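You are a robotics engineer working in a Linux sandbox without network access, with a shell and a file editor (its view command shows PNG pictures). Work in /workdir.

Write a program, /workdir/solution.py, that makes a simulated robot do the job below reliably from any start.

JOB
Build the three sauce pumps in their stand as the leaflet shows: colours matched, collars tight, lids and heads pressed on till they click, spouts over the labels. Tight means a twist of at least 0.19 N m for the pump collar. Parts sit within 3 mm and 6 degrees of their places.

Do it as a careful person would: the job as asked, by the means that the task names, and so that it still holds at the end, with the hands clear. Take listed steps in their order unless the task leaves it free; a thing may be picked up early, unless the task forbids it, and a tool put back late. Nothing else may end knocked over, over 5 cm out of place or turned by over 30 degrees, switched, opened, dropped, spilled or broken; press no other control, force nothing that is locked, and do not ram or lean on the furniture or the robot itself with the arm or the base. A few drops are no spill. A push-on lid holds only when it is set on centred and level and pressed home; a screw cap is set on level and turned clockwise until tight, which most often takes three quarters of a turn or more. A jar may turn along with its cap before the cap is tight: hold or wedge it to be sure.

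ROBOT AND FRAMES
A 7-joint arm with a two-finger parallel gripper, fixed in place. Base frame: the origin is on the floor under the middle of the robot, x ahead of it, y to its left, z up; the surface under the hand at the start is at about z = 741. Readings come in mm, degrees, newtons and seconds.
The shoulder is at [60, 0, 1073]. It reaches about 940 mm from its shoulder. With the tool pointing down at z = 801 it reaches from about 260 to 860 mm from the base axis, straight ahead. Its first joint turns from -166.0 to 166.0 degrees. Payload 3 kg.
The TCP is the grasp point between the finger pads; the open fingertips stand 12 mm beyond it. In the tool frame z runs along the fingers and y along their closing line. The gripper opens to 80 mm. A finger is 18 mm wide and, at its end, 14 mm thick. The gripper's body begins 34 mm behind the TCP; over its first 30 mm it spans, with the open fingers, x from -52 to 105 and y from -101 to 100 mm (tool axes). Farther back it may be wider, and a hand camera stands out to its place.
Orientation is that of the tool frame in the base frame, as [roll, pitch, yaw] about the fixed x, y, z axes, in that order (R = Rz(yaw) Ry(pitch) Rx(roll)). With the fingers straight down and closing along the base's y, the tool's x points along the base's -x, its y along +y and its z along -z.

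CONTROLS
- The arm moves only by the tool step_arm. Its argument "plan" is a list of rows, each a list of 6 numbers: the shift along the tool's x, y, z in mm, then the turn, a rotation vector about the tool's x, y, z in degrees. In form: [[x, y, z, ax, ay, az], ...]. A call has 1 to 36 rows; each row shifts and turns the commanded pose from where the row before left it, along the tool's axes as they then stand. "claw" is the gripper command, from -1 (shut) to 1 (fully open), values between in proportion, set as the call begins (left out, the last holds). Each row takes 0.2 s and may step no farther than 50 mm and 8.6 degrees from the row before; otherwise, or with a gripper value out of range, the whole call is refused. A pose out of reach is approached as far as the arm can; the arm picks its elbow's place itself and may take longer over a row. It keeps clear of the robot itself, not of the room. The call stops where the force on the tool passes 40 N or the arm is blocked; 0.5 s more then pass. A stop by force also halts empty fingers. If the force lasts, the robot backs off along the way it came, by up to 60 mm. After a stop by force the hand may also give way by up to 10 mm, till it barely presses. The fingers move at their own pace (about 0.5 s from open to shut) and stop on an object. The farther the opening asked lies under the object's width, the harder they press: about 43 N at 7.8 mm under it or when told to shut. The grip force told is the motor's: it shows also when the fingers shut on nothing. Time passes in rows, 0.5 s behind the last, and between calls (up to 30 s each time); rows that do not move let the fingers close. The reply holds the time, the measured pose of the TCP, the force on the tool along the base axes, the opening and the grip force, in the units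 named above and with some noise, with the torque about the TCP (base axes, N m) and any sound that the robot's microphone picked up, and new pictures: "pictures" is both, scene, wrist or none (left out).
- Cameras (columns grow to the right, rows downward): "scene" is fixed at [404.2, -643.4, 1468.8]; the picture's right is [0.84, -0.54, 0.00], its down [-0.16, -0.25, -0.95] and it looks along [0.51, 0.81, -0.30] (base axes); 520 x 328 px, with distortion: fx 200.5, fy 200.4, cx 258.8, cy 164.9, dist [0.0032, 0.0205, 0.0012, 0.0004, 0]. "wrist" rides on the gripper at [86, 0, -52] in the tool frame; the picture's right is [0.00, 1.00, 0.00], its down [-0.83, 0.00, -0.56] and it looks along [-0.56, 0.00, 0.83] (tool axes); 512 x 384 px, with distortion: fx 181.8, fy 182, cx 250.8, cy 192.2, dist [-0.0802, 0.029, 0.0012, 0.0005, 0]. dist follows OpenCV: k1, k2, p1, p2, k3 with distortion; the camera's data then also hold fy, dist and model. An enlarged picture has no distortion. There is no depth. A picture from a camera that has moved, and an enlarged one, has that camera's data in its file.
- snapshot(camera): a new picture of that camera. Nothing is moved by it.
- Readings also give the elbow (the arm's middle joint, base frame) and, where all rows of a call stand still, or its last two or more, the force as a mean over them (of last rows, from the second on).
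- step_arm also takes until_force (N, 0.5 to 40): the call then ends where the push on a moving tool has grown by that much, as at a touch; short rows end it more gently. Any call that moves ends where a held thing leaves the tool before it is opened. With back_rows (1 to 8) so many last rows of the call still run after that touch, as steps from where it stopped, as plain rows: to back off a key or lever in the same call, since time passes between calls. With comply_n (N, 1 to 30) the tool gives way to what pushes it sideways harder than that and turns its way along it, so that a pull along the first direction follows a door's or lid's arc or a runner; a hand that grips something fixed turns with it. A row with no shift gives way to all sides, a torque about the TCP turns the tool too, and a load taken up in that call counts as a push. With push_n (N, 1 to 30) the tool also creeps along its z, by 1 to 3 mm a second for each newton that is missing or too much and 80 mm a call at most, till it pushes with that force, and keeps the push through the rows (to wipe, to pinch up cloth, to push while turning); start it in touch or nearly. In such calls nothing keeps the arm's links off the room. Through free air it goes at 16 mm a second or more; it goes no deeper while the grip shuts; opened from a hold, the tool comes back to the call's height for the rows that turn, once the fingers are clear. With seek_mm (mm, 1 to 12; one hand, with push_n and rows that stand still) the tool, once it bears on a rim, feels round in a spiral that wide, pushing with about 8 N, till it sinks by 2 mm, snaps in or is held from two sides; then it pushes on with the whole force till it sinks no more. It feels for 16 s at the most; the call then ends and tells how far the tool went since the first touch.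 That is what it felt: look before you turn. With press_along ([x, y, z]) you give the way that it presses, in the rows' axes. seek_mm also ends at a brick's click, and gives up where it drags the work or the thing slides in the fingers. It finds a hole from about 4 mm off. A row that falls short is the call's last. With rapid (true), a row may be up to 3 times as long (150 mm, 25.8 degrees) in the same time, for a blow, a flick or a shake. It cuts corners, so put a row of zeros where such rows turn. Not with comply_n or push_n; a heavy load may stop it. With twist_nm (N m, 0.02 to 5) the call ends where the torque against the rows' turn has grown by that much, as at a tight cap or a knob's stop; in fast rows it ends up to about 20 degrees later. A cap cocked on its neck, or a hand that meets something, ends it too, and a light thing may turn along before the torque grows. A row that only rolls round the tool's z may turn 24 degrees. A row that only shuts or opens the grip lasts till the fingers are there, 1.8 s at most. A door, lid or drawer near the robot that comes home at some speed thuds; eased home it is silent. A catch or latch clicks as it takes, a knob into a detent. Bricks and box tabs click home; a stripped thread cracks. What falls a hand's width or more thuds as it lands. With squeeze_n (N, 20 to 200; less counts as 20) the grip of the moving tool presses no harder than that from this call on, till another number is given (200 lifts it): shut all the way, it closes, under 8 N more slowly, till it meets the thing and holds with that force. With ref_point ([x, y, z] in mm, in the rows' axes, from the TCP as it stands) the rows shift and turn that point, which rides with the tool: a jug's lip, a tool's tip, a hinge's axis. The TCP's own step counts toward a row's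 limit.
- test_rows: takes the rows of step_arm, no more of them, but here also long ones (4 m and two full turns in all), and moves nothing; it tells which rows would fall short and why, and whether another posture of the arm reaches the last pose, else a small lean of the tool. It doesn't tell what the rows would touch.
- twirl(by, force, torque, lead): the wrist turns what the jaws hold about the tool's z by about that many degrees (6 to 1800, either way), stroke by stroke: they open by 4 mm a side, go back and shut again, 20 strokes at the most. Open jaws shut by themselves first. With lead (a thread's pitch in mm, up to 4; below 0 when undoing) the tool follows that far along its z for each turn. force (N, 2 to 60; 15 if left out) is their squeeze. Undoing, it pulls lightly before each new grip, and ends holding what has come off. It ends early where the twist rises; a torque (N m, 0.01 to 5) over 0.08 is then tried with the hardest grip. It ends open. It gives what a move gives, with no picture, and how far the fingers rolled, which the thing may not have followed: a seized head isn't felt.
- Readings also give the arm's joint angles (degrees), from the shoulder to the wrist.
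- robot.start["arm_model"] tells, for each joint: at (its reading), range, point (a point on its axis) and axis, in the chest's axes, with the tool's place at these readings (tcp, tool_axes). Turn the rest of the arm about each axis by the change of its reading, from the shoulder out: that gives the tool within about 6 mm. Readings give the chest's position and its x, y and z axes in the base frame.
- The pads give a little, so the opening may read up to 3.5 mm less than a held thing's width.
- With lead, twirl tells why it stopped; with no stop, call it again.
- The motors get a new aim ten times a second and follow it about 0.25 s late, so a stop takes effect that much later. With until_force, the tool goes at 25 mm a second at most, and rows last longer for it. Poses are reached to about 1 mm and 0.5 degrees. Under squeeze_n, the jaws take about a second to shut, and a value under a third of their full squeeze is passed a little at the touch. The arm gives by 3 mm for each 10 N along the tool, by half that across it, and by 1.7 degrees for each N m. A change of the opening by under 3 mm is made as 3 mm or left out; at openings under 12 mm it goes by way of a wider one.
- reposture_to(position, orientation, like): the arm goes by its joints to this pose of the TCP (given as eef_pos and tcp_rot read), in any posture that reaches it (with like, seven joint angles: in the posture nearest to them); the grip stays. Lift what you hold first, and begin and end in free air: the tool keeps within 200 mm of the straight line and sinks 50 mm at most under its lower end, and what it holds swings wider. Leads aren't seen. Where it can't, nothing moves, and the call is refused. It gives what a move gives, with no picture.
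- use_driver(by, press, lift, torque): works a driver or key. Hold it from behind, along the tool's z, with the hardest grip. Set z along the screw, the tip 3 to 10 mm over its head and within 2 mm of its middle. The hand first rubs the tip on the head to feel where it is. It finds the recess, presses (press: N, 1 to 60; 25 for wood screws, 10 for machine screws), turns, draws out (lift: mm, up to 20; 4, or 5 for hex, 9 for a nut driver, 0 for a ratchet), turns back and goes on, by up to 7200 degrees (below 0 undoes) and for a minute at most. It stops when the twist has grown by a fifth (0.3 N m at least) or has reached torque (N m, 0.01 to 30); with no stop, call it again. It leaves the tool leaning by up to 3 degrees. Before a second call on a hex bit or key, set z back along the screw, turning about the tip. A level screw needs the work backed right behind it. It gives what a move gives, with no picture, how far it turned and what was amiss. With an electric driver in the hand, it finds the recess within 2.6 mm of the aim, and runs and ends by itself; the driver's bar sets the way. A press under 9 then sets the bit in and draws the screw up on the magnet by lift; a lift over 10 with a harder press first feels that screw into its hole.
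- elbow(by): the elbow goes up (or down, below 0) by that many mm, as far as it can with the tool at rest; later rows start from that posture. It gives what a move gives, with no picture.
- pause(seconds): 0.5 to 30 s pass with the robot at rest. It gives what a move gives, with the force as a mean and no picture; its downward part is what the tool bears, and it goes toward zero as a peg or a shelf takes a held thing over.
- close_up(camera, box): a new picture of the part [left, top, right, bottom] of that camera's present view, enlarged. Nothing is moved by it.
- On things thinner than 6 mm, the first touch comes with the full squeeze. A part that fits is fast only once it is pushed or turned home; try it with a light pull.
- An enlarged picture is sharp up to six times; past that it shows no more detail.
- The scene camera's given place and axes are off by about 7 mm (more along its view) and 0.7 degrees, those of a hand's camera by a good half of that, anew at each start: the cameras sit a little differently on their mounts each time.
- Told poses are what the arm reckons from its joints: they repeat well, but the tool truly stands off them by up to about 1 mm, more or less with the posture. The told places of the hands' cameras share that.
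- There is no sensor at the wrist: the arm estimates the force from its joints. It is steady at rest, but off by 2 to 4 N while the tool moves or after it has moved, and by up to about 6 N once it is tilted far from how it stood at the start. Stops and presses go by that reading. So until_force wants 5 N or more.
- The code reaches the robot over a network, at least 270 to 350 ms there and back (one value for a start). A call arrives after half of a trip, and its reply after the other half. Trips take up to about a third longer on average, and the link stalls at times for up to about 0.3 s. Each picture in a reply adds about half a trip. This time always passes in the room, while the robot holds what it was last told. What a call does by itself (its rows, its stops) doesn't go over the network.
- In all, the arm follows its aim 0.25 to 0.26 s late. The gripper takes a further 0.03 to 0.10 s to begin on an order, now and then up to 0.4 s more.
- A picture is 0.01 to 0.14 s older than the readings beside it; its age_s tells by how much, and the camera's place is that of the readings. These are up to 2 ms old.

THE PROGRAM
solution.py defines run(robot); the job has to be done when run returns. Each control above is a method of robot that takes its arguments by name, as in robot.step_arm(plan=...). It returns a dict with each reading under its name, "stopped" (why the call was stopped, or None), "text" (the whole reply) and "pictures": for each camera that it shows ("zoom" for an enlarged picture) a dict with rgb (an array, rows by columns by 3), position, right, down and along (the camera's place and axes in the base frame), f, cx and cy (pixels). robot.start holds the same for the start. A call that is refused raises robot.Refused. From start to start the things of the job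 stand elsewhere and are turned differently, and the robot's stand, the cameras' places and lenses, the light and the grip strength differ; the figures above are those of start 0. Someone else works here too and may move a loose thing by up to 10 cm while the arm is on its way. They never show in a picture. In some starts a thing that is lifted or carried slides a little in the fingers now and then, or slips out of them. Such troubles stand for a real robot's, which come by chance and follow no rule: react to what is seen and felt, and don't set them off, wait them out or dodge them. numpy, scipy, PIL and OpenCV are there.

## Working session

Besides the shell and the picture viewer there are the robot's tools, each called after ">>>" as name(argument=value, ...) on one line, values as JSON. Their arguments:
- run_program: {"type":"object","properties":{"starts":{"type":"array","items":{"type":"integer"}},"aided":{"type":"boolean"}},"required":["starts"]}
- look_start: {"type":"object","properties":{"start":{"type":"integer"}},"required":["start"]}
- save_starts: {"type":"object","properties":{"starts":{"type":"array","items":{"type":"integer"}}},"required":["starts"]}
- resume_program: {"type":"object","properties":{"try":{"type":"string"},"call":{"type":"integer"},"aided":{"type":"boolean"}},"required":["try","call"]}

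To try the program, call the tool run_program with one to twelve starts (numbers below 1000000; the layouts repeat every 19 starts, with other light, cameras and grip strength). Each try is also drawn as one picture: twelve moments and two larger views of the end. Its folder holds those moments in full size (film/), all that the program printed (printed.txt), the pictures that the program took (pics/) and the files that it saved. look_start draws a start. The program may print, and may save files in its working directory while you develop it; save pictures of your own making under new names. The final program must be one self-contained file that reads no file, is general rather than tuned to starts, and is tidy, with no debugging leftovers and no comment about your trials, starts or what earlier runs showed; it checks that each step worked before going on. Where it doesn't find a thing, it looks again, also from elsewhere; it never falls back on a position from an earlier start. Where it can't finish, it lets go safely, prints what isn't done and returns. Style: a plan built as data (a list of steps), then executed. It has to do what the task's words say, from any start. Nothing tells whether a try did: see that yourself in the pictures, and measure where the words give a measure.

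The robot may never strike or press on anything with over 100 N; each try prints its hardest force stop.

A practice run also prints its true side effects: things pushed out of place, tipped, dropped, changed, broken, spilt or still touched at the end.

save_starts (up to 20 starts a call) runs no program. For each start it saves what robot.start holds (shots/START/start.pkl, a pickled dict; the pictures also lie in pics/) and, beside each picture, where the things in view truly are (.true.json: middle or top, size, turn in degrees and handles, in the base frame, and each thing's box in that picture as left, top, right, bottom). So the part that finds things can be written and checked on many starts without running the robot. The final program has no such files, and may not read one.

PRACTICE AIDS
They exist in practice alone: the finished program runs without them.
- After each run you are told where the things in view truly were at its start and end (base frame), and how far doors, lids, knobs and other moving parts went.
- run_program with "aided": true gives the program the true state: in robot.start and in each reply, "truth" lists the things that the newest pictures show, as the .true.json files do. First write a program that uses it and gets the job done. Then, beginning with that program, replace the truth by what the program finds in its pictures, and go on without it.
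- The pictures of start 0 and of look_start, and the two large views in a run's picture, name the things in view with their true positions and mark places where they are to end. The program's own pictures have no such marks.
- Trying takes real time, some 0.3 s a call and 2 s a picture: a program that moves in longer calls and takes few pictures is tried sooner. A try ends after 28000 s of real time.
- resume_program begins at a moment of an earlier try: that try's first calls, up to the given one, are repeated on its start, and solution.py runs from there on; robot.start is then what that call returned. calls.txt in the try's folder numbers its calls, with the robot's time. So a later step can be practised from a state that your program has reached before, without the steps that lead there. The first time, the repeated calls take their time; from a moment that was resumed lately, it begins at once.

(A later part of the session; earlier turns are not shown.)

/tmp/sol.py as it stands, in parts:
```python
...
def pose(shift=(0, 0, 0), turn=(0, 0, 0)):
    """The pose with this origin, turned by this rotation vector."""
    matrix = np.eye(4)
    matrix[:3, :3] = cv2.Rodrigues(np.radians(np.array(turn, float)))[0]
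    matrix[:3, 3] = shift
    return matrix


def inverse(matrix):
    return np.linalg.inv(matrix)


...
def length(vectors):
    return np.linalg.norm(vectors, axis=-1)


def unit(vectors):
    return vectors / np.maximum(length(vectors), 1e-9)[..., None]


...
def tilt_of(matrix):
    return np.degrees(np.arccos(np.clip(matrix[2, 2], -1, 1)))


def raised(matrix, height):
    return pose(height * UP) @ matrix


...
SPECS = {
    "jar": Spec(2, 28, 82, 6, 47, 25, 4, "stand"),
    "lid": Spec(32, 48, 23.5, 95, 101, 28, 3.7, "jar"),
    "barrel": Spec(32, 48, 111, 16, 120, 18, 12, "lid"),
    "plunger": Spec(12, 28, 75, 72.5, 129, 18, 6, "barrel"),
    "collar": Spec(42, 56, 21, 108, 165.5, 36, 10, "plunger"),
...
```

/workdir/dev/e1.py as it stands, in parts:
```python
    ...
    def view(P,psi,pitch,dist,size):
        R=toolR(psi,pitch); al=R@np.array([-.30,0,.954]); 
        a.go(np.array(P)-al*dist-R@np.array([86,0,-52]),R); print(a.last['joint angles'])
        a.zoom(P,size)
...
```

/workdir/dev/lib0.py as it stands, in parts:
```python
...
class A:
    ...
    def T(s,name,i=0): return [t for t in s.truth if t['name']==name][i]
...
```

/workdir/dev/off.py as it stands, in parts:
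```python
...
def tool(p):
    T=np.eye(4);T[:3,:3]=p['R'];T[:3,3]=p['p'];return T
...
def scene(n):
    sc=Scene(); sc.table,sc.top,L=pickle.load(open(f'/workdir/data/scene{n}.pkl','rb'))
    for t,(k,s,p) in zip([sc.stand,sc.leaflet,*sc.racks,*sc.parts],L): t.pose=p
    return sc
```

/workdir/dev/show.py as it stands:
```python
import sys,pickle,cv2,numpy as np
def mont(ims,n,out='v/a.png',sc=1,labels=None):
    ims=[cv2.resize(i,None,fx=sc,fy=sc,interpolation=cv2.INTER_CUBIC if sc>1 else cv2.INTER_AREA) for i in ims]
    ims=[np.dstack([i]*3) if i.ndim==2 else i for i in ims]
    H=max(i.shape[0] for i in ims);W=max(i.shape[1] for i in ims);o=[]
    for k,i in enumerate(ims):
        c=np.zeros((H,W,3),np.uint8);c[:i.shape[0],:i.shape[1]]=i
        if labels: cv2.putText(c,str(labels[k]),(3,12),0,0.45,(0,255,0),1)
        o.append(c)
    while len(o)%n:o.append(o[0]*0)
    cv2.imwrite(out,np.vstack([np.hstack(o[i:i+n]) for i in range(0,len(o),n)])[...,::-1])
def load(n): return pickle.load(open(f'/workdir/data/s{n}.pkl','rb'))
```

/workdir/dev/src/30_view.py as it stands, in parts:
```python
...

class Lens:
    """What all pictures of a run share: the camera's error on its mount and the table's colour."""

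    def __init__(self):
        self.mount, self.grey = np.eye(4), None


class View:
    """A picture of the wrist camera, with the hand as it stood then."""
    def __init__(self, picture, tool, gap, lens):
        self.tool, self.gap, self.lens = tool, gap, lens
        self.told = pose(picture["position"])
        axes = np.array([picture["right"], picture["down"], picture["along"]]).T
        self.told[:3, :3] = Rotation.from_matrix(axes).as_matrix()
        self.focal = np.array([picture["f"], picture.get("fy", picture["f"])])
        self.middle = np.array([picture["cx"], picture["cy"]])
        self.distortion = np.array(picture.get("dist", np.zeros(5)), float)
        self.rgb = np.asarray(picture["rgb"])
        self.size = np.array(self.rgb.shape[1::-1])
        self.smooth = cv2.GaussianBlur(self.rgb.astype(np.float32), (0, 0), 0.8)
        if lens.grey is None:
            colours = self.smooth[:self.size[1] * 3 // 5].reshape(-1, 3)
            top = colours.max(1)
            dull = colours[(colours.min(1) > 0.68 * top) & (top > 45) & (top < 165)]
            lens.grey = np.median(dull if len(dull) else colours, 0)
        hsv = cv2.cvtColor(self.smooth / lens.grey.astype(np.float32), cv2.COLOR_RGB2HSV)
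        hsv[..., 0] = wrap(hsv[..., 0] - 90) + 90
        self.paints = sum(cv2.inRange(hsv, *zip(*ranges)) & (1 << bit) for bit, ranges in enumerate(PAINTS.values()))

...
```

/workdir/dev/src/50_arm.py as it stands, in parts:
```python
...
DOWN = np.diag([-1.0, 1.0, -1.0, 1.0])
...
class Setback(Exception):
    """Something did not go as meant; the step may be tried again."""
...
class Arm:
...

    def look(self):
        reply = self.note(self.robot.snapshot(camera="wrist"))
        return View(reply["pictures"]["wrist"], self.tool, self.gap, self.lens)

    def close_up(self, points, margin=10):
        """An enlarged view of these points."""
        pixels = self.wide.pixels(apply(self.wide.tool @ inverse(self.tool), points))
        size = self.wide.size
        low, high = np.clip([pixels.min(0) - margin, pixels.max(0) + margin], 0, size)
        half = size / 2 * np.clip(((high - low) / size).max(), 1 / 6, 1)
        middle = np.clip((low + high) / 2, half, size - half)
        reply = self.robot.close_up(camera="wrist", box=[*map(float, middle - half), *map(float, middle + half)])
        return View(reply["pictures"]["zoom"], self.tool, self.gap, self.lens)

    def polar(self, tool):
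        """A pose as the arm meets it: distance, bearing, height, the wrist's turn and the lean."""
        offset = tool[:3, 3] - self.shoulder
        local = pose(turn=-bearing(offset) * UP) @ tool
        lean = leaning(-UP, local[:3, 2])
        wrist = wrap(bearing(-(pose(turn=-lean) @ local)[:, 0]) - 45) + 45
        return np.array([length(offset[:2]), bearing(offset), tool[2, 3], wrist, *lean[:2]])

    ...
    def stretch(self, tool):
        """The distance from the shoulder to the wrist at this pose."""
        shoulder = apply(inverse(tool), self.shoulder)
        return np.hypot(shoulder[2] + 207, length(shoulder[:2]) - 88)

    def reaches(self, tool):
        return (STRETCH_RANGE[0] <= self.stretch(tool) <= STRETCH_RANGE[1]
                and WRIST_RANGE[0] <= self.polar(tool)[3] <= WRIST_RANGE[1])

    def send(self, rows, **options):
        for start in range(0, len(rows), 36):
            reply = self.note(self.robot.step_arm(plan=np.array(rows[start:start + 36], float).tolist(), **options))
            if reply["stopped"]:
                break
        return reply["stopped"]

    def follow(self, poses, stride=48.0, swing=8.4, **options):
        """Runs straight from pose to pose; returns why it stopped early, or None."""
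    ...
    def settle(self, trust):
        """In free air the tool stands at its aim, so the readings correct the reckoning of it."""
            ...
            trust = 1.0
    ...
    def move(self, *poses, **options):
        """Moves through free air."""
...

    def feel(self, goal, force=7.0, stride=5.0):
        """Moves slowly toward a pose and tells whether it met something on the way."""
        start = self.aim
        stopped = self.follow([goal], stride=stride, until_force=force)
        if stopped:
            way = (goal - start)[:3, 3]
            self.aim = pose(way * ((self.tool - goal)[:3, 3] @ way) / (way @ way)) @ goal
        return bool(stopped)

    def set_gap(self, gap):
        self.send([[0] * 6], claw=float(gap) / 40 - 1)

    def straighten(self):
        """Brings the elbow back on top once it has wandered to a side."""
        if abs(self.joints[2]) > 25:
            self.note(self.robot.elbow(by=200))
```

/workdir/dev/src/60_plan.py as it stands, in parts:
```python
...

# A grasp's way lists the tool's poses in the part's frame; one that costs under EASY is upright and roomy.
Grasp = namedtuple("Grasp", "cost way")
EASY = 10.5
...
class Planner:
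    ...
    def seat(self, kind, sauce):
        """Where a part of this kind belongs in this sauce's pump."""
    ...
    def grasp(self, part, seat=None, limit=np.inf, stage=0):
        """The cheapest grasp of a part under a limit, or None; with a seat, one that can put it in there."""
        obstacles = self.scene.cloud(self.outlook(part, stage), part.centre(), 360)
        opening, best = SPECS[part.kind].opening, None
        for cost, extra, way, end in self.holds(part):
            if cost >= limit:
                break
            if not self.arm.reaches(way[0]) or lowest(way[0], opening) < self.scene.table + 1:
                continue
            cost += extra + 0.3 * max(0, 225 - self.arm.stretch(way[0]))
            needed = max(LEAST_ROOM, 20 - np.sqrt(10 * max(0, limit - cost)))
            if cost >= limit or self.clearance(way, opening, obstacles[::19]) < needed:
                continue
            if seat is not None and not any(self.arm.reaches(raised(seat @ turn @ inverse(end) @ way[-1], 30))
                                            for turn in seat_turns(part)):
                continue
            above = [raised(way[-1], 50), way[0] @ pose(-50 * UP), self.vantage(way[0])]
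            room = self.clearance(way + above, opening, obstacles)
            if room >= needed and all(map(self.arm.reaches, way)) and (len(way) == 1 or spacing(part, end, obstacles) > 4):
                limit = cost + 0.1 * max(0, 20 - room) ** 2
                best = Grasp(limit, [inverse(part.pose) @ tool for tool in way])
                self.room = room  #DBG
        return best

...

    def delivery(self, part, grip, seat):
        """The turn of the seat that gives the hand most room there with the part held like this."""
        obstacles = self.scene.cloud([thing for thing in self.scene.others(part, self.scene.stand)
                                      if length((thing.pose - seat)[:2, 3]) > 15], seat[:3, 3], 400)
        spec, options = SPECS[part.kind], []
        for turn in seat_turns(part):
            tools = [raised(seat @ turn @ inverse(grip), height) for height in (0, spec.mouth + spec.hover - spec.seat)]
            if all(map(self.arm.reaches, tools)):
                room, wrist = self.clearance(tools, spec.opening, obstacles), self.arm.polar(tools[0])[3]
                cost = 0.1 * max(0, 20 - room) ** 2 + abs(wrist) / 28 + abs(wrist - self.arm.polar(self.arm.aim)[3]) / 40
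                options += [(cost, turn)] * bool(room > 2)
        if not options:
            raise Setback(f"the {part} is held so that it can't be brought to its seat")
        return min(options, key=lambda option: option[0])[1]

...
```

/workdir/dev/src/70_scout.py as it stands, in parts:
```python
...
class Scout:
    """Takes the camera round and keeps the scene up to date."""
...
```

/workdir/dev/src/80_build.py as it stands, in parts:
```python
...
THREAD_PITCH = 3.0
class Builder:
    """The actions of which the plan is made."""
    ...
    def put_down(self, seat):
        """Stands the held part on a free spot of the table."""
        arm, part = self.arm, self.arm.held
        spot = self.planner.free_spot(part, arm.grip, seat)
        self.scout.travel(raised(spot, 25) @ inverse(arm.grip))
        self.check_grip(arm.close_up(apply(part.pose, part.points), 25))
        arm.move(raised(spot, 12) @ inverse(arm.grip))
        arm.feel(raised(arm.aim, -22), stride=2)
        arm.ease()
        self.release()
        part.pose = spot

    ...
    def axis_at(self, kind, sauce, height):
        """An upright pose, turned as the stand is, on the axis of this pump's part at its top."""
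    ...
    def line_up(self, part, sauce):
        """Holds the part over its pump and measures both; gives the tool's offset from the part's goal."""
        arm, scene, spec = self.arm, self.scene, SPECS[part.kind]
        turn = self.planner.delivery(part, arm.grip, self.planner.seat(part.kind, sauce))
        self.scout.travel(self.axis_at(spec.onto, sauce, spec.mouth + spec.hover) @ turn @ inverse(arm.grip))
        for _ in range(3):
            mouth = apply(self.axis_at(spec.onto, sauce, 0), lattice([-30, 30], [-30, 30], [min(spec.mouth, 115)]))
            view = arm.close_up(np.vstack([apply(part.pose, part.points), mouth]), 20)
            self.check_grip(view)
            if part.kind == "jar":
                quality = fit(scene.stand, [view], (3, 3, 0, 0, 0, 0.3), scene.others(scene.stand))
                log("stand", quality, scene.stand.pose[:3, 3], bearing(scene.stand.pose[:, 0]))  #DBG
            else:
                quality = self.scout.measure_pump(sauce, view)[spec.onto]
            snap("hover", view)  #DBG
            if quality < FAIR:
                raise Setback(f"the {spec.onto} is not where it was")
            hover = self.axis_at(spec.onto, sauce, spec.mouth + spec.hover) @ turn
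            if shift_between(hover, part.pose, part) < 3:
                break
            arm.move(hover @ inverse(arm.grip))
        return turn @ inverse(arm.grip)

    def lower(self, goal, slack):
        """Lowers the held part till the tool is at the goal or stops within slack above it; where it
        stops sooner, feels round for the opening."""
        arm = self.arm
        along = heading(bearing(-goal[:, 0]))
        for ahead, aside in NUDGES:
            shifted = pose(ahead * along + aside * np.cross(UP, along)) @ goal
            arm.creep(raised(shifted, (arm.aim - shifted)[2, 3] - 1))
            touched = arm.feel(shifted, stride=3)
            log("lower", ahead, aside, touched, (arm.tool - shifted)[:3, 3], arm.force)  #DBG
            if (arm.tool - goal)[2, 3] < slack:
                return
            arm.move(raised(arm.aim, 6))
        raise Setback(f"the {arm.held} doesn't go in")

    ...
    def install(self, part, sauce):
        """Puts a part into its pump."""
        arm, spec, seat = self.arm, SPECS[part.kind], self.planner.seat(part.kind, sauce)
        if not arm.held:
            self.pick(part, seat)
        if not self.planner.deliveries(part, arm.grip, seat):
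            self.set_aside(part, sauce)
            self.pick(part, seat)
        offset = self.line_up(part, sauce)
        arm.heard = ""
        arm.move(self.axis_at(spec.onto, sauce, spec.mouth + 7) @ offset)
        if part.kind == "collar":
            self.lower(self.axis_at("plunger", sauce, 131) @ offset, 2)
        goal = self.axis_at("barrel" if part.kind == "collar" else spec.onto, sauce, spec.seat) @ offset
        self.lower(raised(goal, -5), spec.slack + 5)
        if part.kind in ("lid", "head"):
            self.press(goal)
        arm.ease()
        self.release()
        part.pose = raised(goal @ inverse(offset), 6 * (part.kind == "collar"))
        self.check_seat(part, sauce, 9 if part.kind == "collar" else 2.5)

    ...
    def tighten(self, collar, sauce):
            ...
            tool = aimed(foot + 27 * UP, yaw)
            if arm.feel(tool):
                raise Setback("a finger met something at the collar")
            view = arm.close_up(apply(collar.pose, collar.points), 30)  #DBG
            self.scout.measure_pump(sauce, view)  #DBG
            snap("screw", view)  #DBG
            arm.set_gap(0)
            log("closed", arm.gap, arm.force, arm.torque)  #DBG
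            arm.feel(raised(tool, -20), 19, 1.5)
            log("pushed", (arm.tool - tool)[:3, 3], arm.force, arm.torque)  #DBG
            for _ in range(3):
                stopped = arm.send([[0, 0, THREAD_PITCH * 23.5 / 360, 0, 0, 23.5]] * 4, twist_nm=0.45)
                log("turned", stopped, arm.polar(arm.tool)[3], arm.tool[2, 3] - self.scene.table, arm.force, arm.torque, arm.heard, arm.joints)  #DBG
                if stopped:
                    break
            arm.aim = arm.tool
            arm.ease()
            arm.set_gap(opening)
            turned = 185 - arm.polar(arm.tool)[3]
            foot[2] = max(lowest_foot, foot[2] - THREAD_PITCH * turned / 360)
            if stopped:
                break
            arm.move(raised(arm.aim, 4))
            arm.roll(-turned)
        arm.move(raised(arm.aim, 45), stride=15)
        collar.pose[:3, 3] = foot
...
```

```bash
cd /workdir; python3 - <<'E'
p='dev/src/50_arm.py'; s=open(p).read()
a=s.index("    def feel(self"); b=s.index("    def set_gap(")
s=s[:a]+'''    def feel(self, goal, force=7.0, stride=5.0):
        """Moves slowly toward a pose and tells whether it met something on the way."""
        way = unit((goal - self.aim)[:3, 3])
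        stopped = self.follow([goal], stride=stride, until_force=force)
        if stopped and "force" not in stopped:
            raise Setback(stopped)
        if stopped:
            self.aim = pose(way * ((self.tool - goal)[:3, 3] @ way)) @ goal
        return bool(stopped)

    def creep(self, goal):
        """Comes down slowly to a pose in free air, and so reaches it exactly."""
        if not self.feel(raised(goal, 2)):
            self.settle(1.0)
            self.feel(goal)

    def ease(self):
        """Takes the load off what the tool presses on."""
        for _ in range(2):
            if length((self.tool - self.aim)[:3, 3]) > 1.5:
                self.follow([self.tool], stride=5)

    def roll(self, angle):
        """Turns briskly about the tool's own axis in free air."""
        self.move(*(self.aim @ pose(turn=share * angle * UP) for share in (0.5, 1)), swing=23.5)

'''+s[b:]
open(p,'w').write(s)

p='dev/src/60_plan.py'; s=open(p).read()
s=s.replace('''# A grasp's way lists the tool's poses in the part's frame; one that costs under EASY is upright and roomy.
Grasp = namedtuple("Grasp", "cost way")''','''# A grasp lists, in the part's frame, the tool's poses and the part's own pose after them.
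# One that costs under EASY is upright and roomy.
Grasp = namedtuple("Grasp", "cost way swept")''')
s=s.replace("for tool in way])\n                self.room","for tool in way], inverse(part.pose) @ end)\n                self.room")
s=s.replace('''    def delivery(self, part, grip, seat):
        """The turn of the seat that gives the hand most room there with the part held like this."""''','''    def deliveries(self, part, grip, seat):
        """The turns of the seat with which a part that is held like this can be put in, the best first."""''')
s=s.replace('''        if not options:
            raise Setback(f"the {part} is held so that it can't be brought to its seat")
        return min(options, key=lambda option: option[0])[1]''','''        return [turn for _, turn in sorted(options, key=lambda option: option[0])]''')
open(p,'w').write(s)

p='dev/src/80_build.py'; s=open(p).read()
s=s.replace("self.planner.delivery(part, arm.grip, self.planner.seat(part.kind, sauce))","self.planner.deliveries(part, arm.grip, self.planner.seat(part.kind, sauce))[0]")
s=s.replace("            arm.creep(raised(shifted, (arm.aim - shifted)[2, 3] - 1))\n","            if length((arm.aim - shifted)[:2, 3]) > 0.1:\n                arm.feel(raised(shifted, (arm.aim - shifted)[2, 3]))\n")
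s=s.replace("arm.move(raised(arm.aim, 6))","arm.move(raised(arm.aim, 3))")
s=s.replace("arm.move(self.axis_at(spec.onto, sauce, spec.mouth + 7) @ offset)","arm.creep(self.axis_at(spec.onto, sauce, spec.mouth + 4) @ offset)")
s=s.replace("arm.feel(raised(tool, -20), 19, 1.5)","arm.feel(raised(tool, -12), 36, 3)")
s=s.replace("            arm.aim = arm.tool\n            arm.ease()\n","            arm.ease()\n")
s=s.replace("stopped = arm.send([[0, 0, THREAD_PITCH * 23.5 / 360, 0, 0, 23.5]] * 4, twist_nm=0.45)","stopped = arm.follow([arm.aim @ pose(THREAD_PITCH * 93 / 360 * UP, 93 * UP)], swing=23.5, twist_nm=0.45)")
open(p,'w').write(s)
E
cat > dev/src/95_dbg.py <<'E'
import pickle as _pk, time as _tm, traceback as _tb  #DBG
_S = dict(arm=None, scene=None, calls=0, f=None, snaps=[], truth=None)  #DBG
def _fmt(x):  #DBG
    if isinstance(x, (float, np.floating)): return f"{x:.2f}"  #DBG
    if isinstance(x, np.ndarray): return "[" + " ".join(f"{v:.2f}" if abs(v) < .995 and np.abs(x).max() < 1.5 else f"{v:.1f}" for v in x.ravel()) + "]"  #DBG
    return str(x)  #DBG
def log(*a):  #DBG
    if _S["f"]: _S["f"].write(f"{_S['calls']:4d} " + " ".join(map(_fmt, a)) + "\n"); _S["f"].flush()  #DBG
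def _state():  #DBG
    sc, arm = _S["scene"], _S["arm"]  #DBG
    return dict(call=_S["calls"], tool=arm.tool, aim=arm.aim, gap=arm.gap, mount=arm.lens.mount, grey=arm.lens.grey, table=sc.table, top=sc.top, grip=arm.grip,  #DBG
                held=sc.parts.index(arm.held) if arm.held else None, things=[(None if t.pose is None else t.pose.copy(), t.pump) for t in [sc.stand, sc.leaflet, *sc.racks, *sc.parts]])  #DBG
def snap(tag, view):  #DBG
    if _S["f"]: _S["snaps"].append(dict(_state(), tag=tag, pic=view.call)); _truth()  #DBG
def _truth():  #DBG
    arm = _S["arm"]  #DBG
    for t in _S["truth"] or []:  #DBG
        if length(np.array(t["centre"][:2]) - arm.tool[:2, 3]) < 50 and "stand" not in t["name"]:  #DBG
            log("      true", t["name"], t["centre"][:2], t["foot_top_z"], "yaw", t["yaw"], "tilt", t["tilt"])  #DBG
class _Robot:  #DBG
    def __init__(s, r): s.r, s.start, s.Refused = r, r.start, r.Refused  #DBG
    def __getattr__(s, name):  #DBG
        def call(**k):  #DBG
            _S["calls"] += 1; r = getattr(s.r, name)(**k)  #DBG
            if r.get("truth"): _S["truth"] = r["truth"]  #DBG
            std = ("clock", "eef_pos", "tcp_rot", "ft_", "finger_gap", "gripper_force", "joint", "elbow", "chest", "mean force")  #DBG
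            ex = [l[:110] for l in r["text"].split("\n") if not l.startswith(std) and "as much as was asked" not in l]  #DBG
            if ex and name not in ("snapshot", "close_up"): log("   >", name, ex, r.get("finger_gap"))  #DBG
            if name in ("snapshot", "close_up") and _S["scene"]: _S["snaps"].append(dict(_state(), tag="raw", pic=_S["calls"], truth=r.get("truth")))  #DBG
            if "eef_pos" in r: _S["g"].write(f"{_S['calls']} {name} {len(k.get('plan', []))} { {a: b for a, b in k.items() if a != 'plan'} } {r['clock']} {r['eef_pos']} {r['tcp_rot']} F{r['ft_force']} T{r['ft_torque']} {r['finger_gap']} q{r['joint angles']}\n")  #DBG
            return r  #DBG
        return call  #DBG
_run, _vinit, _binit, _confirm, _survey = run, View.__init__, Builder.__init__, Scout.confirm, Scout.survey  #DBG
def _v(s, *a): _vinit(s, *a); s.call = _S["calls"]  #DBG
def _b(s, r): _binit(s, r); _S["arm"], _S["scene"] = s.arm, s.scene  #DBG
def _c(s, part):  #DBG
    old = part.pose; ok = _confirm(s, part); log("confirm", ok, part.pose[:3, 3], (part.pose - old)[:2, 3], tilt_of(part.pose)); _truth(); return ok  #DBG
def _sv(s):  #DBG
    _survey(s); log("survey", " ".join(f"{t.kind[0]}{100 * getattr(t, 'quality', 0):.0f}" for t in s.scene.racks + s.scene.parts), s.scene.leaflet.pose is not None)  #DBG
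View.__init__, Builder.__init__, Scout.confirm, Scout.survey = _v, _b, _c, _sv  #DBG
def run(robot):  #DBG
    global print  #DBG
    import builtins  #DBG
    _S["f"], _S["g"] = open("log.txt", "w"), open("moves.txt", "w"); t0, c0 = _tm.time(), _tm.process_time()  #DBG
    def print(*a): builtins.print(*a); log("PRINT", *a)  #DBG
    try: _run(_Robot(robot))  #DBG
    except Exception: print(_tb.format_exc()[-900:])  #DBG
    log("END real", _tm.time() - t0, "cpu", _tm.process_time() - c0); _S["g"].close(); _pk.dump(_S["snaps"], open("snaps.pkl", "wb"))  #DBG
E
cat > dev/mk.sh <<'E'
cd /workdir; cat dev/src/*.py > solution.py
if [ "$1" = final ]; then cat dev/src/[1-8]*.py | grep -v '#DBG' > solution.py; fi
python3 -m pyflakes solution.py 2>/dev/null; python3 -c "import solution"; rm -rf __pycache__; wc -l solution.py
E
sh dev/mk.sh
```

```text
1539 solution.py
```

>>> run_program(starts=[2,10], aided=true)

```text
start 2: the program ran to its end; ended at 1 s after 1 calls; force stops 0; side effects: none; picture: runs/019_start2/film.png
truly, at the start (base frame, mm): sauce stand middle [503.0, 525.0, 761.0], turned -53.0 degrees; tomato jar middle [126.0, 789.0, 785.0], turned 130.0 degrees; pump barrel middle [96.0, 421.0, 794.0], turned -29.0 degrees; pump plunger middle [441.0, 194.0, 790.0], turned -50.0 degrees; mustard jar middle [4.0, 678.0, 785.0], turned -47.0 degrees; pump barrel middle [181.0, 381.0, 794.0], turned -48.0 degrees; pump plunger middle [480.0, 148.0, 790.0], turned -50.0 degrees; barbecue jar middle [273.0, 763.0, 785.0], turned -116.0 degrees; pump barrel middle [102.0, 663.0, 794.0], turned -174.0 degrees; pump plunger middle [518.0, 103.0, 790.0], turned -50.0 degrees; tomato jar lid middle [556.0, 230.0, 750.0], turned -45.0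 degrees; pump collar middle [317.0, 512.0, 750.0], turned -138.0 degrees; tomato pump head middle [286.0, 368.0, 749.0], turned 130.0 degrees; mustard jar lid middle [344.0, 253.0, 750.0], turned 124.0 degrees; pump collar middle [262.0, 629.0, 750.0], turned 7.0 degrees; mustard pump head middle [477.0, 305.0, 749.0], turned 163.0 degrees
truly, at the end (base frame, mm): sauce stand middle [503.0, 525.0, 761.0], turned -53.0 degrees; tomato jar middle [126.0, 789.0, 785.0], turned 130.0 degrees; pump barrel middle [96.0, 421.0, 794.0], turned -29.0 degrees; pump plunger middle [441.0, 194.0, 790.0], turned -50.0 degrees; mustard jar middle [4.0, 678.0, 785.0], turned -47.0 degrees; pump barrel middle [181.0, 381.0, 794.0], turned -48.0 degrees; pump plunger middle [480.0, 148.0, 790.0], turned -50.0 degrees; barbecue jar middle [273.0, 763.0, 785.0], turned -116.0 degrees; pump barrel middle [102.0, 663.0, 794.0], turned -174.0 degrees; pump plunger middle [518.0, 103.0, 790.0], turned -50.0 degrees; tomato jar lid middle [556.0, 230.0, 750.0], turned -45.0 degrees; pump collar middle [317.0, 512.0, 750.0], turned -138.0 degrees; tomato pump head middle [286.0, 368.0, 749.0], turned 130.0 degrees; mustard jar lid middle [344.0, 253.0, 750.0], turned 124.0 degrees; pump collar middle [262.0, 629.0, 750.0], turned 7.0 degrees; mustard pump head middle [477.0, 305.0, 749.0], turned 163.0 degrees
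Traceback (most recent call last):
  File "solution.py", line 1537, in run
    try: _run(_Robot(robot))  #DBG
         ~~~~^^^^^^^^^^^^^^^
  File "solution.py", line 1474, in run
    builder = Builder(robot)
  File "solution.py", line 1526, in _b
    def _b(s, r): _binit(s, r); _S["arm"], _S["scene"] = s.arm, s.scene  #DBG
                  ~~~~~~^^^^^^
  File "solution.py", line 1217, in __init__
    self.arm, self.scene = Arm(robot), Scene()
                           ~~~^^^^^^^
  File "solution.py", line 722, in __init__
    self.wide = self.look()
                ~~~~~~~~~^^
  File "solution.py", line 735, in look
    reply = self.note(self.robot.snapshot(camera="wrist"))
  File "solution.py", line 725, in note
    self.tool = pose(reply["eef_pos"])
                     ~~~~~^^^^^^^^^^^
KeyError: 'eef_pos'

start 10: the program ran to its end; ended at 1 s after 1 calls; force stops 0; side effects: none; picture: runs/019_start10/film.png
truly, at the start (base frame, mm): sauce stand middle [583.0, 286.0, 772.0], turned -88.0 degrees; tomato jar middle [549.0, 767.0, 796.0], turned 117.0 degrees; pump barrel middle [436.0, 408.0, 805.0], turned -142.0 degrees; pump plunger middle [335.0, 90.0, 801.0], turned -78.0 degrees; mustard jar middle [452.0, 523.0, 796.0], turned 19.0 degrees; pump barrel middle [289.0, 480.0, 805.0], turned 179.0 degrees; pump plunger middle [347.0, 31.0, 801.0], turned -78.0 degrees; barbecue jar middle [697.0, 540.0, 796.0], turned 130.0 degrees; pump barrel middle [349.0, 690.0, 805.0], turned -3.0 degrees; pump plunger middle [359.0, -27.0, 801.0], turned -78.0 degrees; tomato jar lid middle [376.0, -137.0, 761.0], turned -49.0 degrees; pump collar middle [453.0, 237.0, 761.0], turned 17.0 degrees; tomato pump head middle [348.0, 286.0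, 759.0], turned -80.0 degrees; mustard jar lid middle [506.0, -50.0, 761.0], turned 76.0 degrees; pump collar middle [472.0, 332.0, 761.0], turned 59.0 degrees; mustard pump head middle [462.0, 163.0, 759.0], turned -98.0 degrees
truly, at the end (base frame, mm): sauce stand middle [583.0, 286.0, 772.0], turned -88.0 degrees; tomato jar middle [549.0, 767.0, 796.0], turned 117.0 degrees; pump barrel middle [436.0, 408.0, 805.0], turned -142.0 degrees; pump plunger middle [335.0, 90.0, 801.0], turned -78.0 degrees; mustard jar middle [452.0, 523.0, 796.0], turned 19.0 degrees; pump barrel middle [289.0, 480.0, 805.0], turned 179.0 degrees; pump plunger middle [347.0, 31.0, 801.0], turned -78.0 degrees; barbecue jar middle [697.0, 540.0, 796.0], turned 130.0 degrees; pump barrel middle [349.0, 690.0, 805.0], turned -3.0 degrees; pump plunger middle [359.0, -27.0, 801.0], turned -78.0 degrees; tomato jar lid middle [376.0, -137.0, 761.0], turned -49.0 degrees; pump collar middle [453.0, 237.0, 761.0], turned 17.0 degrees; tomato pump head middle [348.0, 286.0, 759.0], turned -80.0 degrees; mustard jar lid middle [506.0, -50.0, 761.0], turned 76.0 degrees; pump collar middle [472.0, 332.0, 761.0], turned 59.0 degrees; mustard pump head middle [462.0, 163.0, 759.0], turned -98.0 degrees
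Traceback (most recent call last):
  File "solution.py", line 1537, in run
    try: _run(_Robot(robot))  #DBG
         ~~~~^^^^^^^^^^^^^^^
  File "solution.py", line 1474, in run
    builder = Builder(robot)
  File "solution.py", line 1526, in _b
    def _b(s, r): _binit(s, r); _S["arm"], _S["scene"] = s.arm, s.scene  #DBG
                  ~~~~~~^^^^^^
  File "solution.py", line 1217, in __init__
    self.arm, self.scene = Arm(robot), Scene()
                           ~~~^^^^^^^
  File "solution.py", line 722, in __init__
    self.wide = self.look()
                ~~~~~~~~~^^
  File "solution.py", line 735, in look
    reply = self.note(self.robot.snapshot(camera="wrist"))
  File "solution.py", line 725, in note
    self.tool = pose(reply["eef_pos"])
                     ~~~~~^^^^^^^^^^^
KeyError: 'eef_pos'
```

```bash
cd /workdir; python3 - <<'E'
p='dev/src/50_arm.py'; s=open(p).read()
s=s.replace('''        self.wide = self.look()
''','''        self.wide = View(robot.snapshot(camera="wrist")["pictures"]["wrist"], self.tool, self.gap, self.lens)
''')
a=s.index("    def look(self):"); b=s.index("    def close_up(")
s=s[:a]+'''    def view_of(self, picture):
        """The view in a picture; the camera's told place tells where the tool has come to rest."""
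        self.tool = camera_of(picture) @ inverse(self.wide.told) @ self.wide.tool
        if self.held:
            self.held.pose = self.tool @ self.grip
        return View(picture, self.tool, self.gap, self.lens)

    def look(self):
        return self.view_of(self.robot.snapshot(camera="wrist")["pictures"]["wrist"])

'''+s[b:]
s=s.replace('return View(reply["pictures"]["zoom"], self.tool, self.gap, self.lens)','return self.view_of(reply["pictures"]["zoom"])')
open(p,'w').write(s)
p='dev/src/30_view.py'; s=open(p).read()
a=s.index('        self.told = pose(picture'); b=s.index("        self.focal =")
s=s[:a]+"        self.told = camera_of(picture)\n"+s[b:]
s=s.replace('''class Lens:''','''def camera_of(picture):
    camera = pose(picture["position"])
    camera[:3, :3] = Rotation.from_matrix(np.array([picture[axis] for axis in ("right", "down", "along")]).T).as_matrix()
    return camera


class Lens:''')
open(p,'w').write(s)
E
cat > dev/fake.py <<'E'
# dry run: a kinematic stand-in that checks the code paths for crashes
from off import *
import os
os.chdir('/tmp'); n=int(sys.argv[1]); P=load(n) if 0 else None
st=pickle.load(open('/workdir/shots/0/start.pkl','rb'))
class R:
    Refused=ValueError
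    def __init__(s):
        s.start=st; s.T=pose(st['eef_pos'])@DOWN; s.C=inverse(s.T)@camera_of(st['pictures']['wrist']); s.gap=80; s.rows=0; s.b=None
    def pic(s):
        C=s.T@s.C; return dict(st['pictures']['wrist'],position=C[:3,3],right=C[:3,0],down=C[:3,1],along=C[:3,2])
    def snapshot(s,camera): return dict(text='',pictures=dict(wrist=s.pic()))
    def close_up(s,camera,box): return dict(text='',pictures=dict(zoom=s.pic()))
    def step_arm(s,plan,claw=None,until_force=0,**k):
        assert 1<=len(plan)<=36
        for r in plan:
            assert length(r[:3])<=50 and (length(r[3:])<=8.6 or (abs(r[5])<=24 and length(r[3:5])<1e-9 and length(r[:2])<1e-9)),r
            s.T=s.T@pose(r[:3],r[3:]); s.rows+=1
            a=sol._S['arm']
            if not a.reaches(s.T): sol.log('UNREACH',a.polar(s.T),a.stretch(s.T))
        if claw is not None: s.gap=40*(claw+1) if claw>-1 else s.w
        return dict(st,eef_pos=s.T[:3,3].round(1),tcp_rot=Rotation.from_matrix(s.T[:3,:3]).as_euler('xyz',degrees=True).round(1),finger_gap=s.gap,text='heard: snap'*(until_force==22))
r=R()
def survey(s):
    sc=scene(n); s.scene.table,s.scene.top=sc.table,sc.top
    for a,b in zip([s.scene.stand,s.scene.leaflet,*s.scene.racks,*s.scene.parts],[sc.stand,sc.leaflet,*sc.racks,*sc.parts]): a.pose=b.pose
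sol.Scout.survey=survey; sol.fit=lambda *a,**k:.9; sol.match=lambda *a,**k:.9
pk=sol.Builder.pick
def pick(s,part,seat=None): r.w=SPECS[part.kind].width; return pk(s,part,seat)
sol.Builder.pick=pick
sol.run(r); print(r.rows,sol._S['calls'])
E
python3 dev/fake.py 10; grep -c UNREACH /tmp/log.txt;  grep -E "UNREACH|STEP" /tmp/log.txt | head -70; sh dev/mk.sh
```

```text
The three pumps are built.
2058 467
16
   1 STEP install tomato jar tomato
  19 STEP install mustard jar mustard
  37 STEP install barbecue jar barbecue
  55 STEP install tomato lid tomato
  74 STEP install mustard lid mustard
  93 STEP install barbecue lid barbecue
 112 STEP install barrel tomato
 131 STEP install barrel mustard
 150 STEP install barrel barbecue
 169 STEP install plunger tomato
 187 STEP install plunger mustard
 191 UNREACH [289.6 18.3 890.5 29.9 0.0 -0.0] 203.00
 191 UNREACH [289.6 18.3 866.2 29.9 0.0 -0.0] 201.51
 193 UNREACH [289.6 18.3 866.3 29.9 0.0 -0.0] 201.51
 194 UNREACH [289.6 18.3 862.5 29.9 0.0 -0.0] 201.54
 194 UNREACH [289.6 18.3 858.7 29.9 0.0 -0.0] 201.65
 194 UNREACH [289.6 18.3 854.9 29.9 0.0 -0.0] 201.82
 194 UNREACH [289.6 18.3 851.1 29.9 0.0 -0.0] 202.06
 194 UNREACH [289.6 18.3 847.3 29.9 0.0 -0.0] 202.38
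 194 UNREACH [289.6 18.3 843.5 29.9 0.0 -0.0] 202.76
 194 UNREACH [289.6 18.3 839.7 29.9 0.0 -0.0] 203.22
 194 UNREACH [289.6 18.3 835.9 29.9 0.0 -0.0] 203.75
 194 UNREACH [289.6 18.3 832.1 29.9 0.0 -0.0] 204.34
 196 UNREACH [289.6 18.3 836.3 29.9 0.0 -0.0] 203.69
 196 UNREACH [289.6 18.3 844.3 29.9 0.0 -0.0] 202.68
 196 UNREACH [289.6 18.2 852.3 29.9 0.0 -0.0] 201.98
 196 UNREACH [289.6 18.2 860.3 29.9 0.0 -0.0] 201.59
 205 STEP install plunger barbecue
 223 STEP install collar tomato
 242 STEP tighten collar tomato
 285 STEP install collar mustard
 304 STEP tighten collar mustard
 347 STEP install collar barbecue
 366 STEP tighten collar barbecue
 409 STEP install mustard head mustard
 428 STEP install barbecue head barbecue
 447 STEP install tomato head tomato
1549 solution.py
```

```bash
cd /workdir; python3 - <<'E'
p='dev/src/60_plan.py'; s=open(p).read()
s=s.replace("cost += extra + 0.3 * max(0, 225 - self.arm.stretch(way[0]))","cost += extra + 0.5 * max(0, *(232 - self.arm.stretch(raised(way[0], lift)) for lift in (0, 50, 100)))")
open(p,'w').write(s)
E
sh dev/mk.sh
```

```text
1549 solution.py
```

>>> run_program(starts=[2,10], aided=true)

```text
start 2: the program ran to its end; ended at 996 s after 581 calls; force stops 0; side effects: none; picture: runs/020_start2/film.png
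truly, at the start (base frame, mm): sauce stand middle [503.0, 525.0, 761.0], turned -53.0 degrees; tomato jar middle [126.0, 789.0, 785.0], turned 130.0 degrees; pump barrel middle [96.0, 421.0, 794.0], turned -29.0 degrees; pump plunger middle [441.0, 194.0, 790.0], turned -50.0 degrees; mustard jar middle [4.0, 678.0, 785.0], turned -47.0 degrees; pump barrel middle [181.0, 381.0, 794.0], turned -48.0 degrees; pump plunger middle [480.0, 148.0, 790.0], turned -50.0 degrees; barbecue jar middle [273.0, 763.0, 785.0], turned -116.0 degrees; pump barrel middle [102.0, 663.0, 794.0], turned -174.0 degrees; pump plunger middle [518.0, 103.0, 790.0], turned -50.0 degrees; tomato jar lid middle [556.0, 230.0, 750.0], turned -45.0 degrees; pump collar middle [317.0, 512.0, 750.0], turned -138.0 degrees; tomato pump head middle [286.0, 368.0, 749.0], turned 130.0 degrees; mustard jar lid middle [344.0, 253.0, 750.0], turned 124.0 degrees; pump collar middle [262.0, 629.0, 750.0], turned 7.0 degrees; mustard pump head middle [477.0, 305.0, 749.0], turned 163.0 degrees
truly, at the end (base frame, mm): sauce stand middle [504.0, 525.0, 761.0], turned -53.0 degrees; tomato jar middle [439.0, 614.0, 791.0], turned 87.0 degrees; pump barrel middle [505.0, 526.0, 810.0], turned -78.0 degrees; pump plunger middle [570.0, 439.0, 856.0], turned -41.0 degrees; mustard jar middle [504.0, 526.0, 791.0], turned -68.0 degrees; pump plunger middle [505.0, 527.0, 856.0], turned -12.0 degrees; barbecue jar middle [570.0, 438.0, 791.0], turned -170.0 degrees; pump plunger middle [440.0, 615.0, 856.0], turned -18.0 degrees; tomato jar lid middle [439.0, 614.0, 845.0], turned -13.0 degrees; pump collar middle [570.0, 438.0, 858.0], turned -157.0 degrees; tomato pump head middle [421.0, 601.0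, 904.0], turned -52.0 degrees; mustard jar lid middle [504.0, 526.0, 845.0], turned 132.0 degrees; pump collar middle [504.0, 526.0, 858.0], turned 1.0 degrees; mustard pump head middle [486.0, 513.0, 904.0], turned -55.0 degrees; barbecue jar lid middle [570.0, 438.0, 845.0], turned 28.0 degrees; pump collar middle [439.0, 614.0, 858.0], turned -168.0 degrees
Setback: the collar has been moved
The three pumps are built.

start 10: the program ran to its end; ended at 852 s after 496 calls; force stops 0; side effects: none; picture: runs/020_start10/film.png
truly, at the start (base frame, mm): sauce stand middle [583.0, 286.0, 772.0], turned -88.0 degrees; tomato jar middle [549.0, 767.0, 796.0], turned 117.0 degrees; pump barrel middle [436.0, 408.0, 805.0], turned -142.0 degrees; pump plunger middle [335.0, 90.0, 801.0], turned -78.0 degrees; mustard jar middle [452.0, 523.0, 796.0], turned 19.0 degrees; pump barrel middle [289.0, 480.0, 805.0], turned 179.0 degrees; pump plunger middle [347.0, 31.0, 801.0], turned -78.0 degrees; barbecue jar middle [697.0, 540.0, 796.0], turned 130.0 degrees; pump barrel middle [349.0, 690.0, 805.0], turned -3.0 degrees; pump plunger middle [359.0, -27.0, 801.0], turned -78.0 degrees; tomato jar lid middle [376.0, -137.0, 761.0], turned -49.0 degrees; pump collar middle [453.0, 237.0, 761.0], turned 17.0 degrees; tomato pump head middle [348.0, 286.0, 759.0], turned -80.0 degrees; mustard jar lid middle [506.0, -50.0, 761.0], turned 76.0 degrees; pump collar middle [472.0, 332.0, 761.0], turned 59.0 degrees; mustard pump head middle [462.0, 163.0, 759.0], turned -98.0 degrees
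truly, at the end (base frame, mm): sauce stand middle [584.0, 287.0, 772.0], turned -88.0 degrees; tomato jar middle [577.0, 895.0, 786.0], turned 168.0 degrees; pump barrel middle [436.0, 408.0, 805.0], turned -142.0 degrees; pump plunger middle [585.0, 288.0, 867.0], turned -87.0 degrees; mustard jar middle [585.0, 288.0, 802.0], turned -10.0 degrees; pump plunger middle [589.0, 177.0, 867.0], turned -37.0 degrees; barbecue jar middle [589.0, 178.0, 802.0], turned 82.0 degrees; pump barrel middle [589.0, 177.0, 821.0], turned -51.0 degrees; pump plunger middle [359.0, -27.0, 801.0], turned -78.0 degrees; tomato jar lid middle [376.0, -137.0, 761.0], turned -49.0 degrees; pump collar middle [589.0, 178.0, 869.0], turned 31.0 degrees; tomato pump head middle [348.0, 286.0, 759.0], turned -80.0 degrees; mustard jar lid middle [585.0, 288.0, 856.0], turned 102.0 degrees; pump collar middle [472.0, 332.0, 761.0], turned 59.0 degrees; mustard pump head middle [562.0, 288.0, 914.0], turned -89.0 degrees; barbecue jar lid middle [589.0, 178.0, 856.0], turned 99.0 degrees
Setback: the tomato jar is not in the hand
Setback: the tomato jar is nowhere to be seen
Setback: the tomato jar is nowhere to be seen
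Setback: the tomato jar is nowhere to be seen
Not done: install the tomato jar
Not done: install the tomato lid
Not done: install the tomato barrel
Not done: install the tomato plunger
Not done: install the tomato collar
Not done: tighten the tomato collar
Not done: install the tomato head
```

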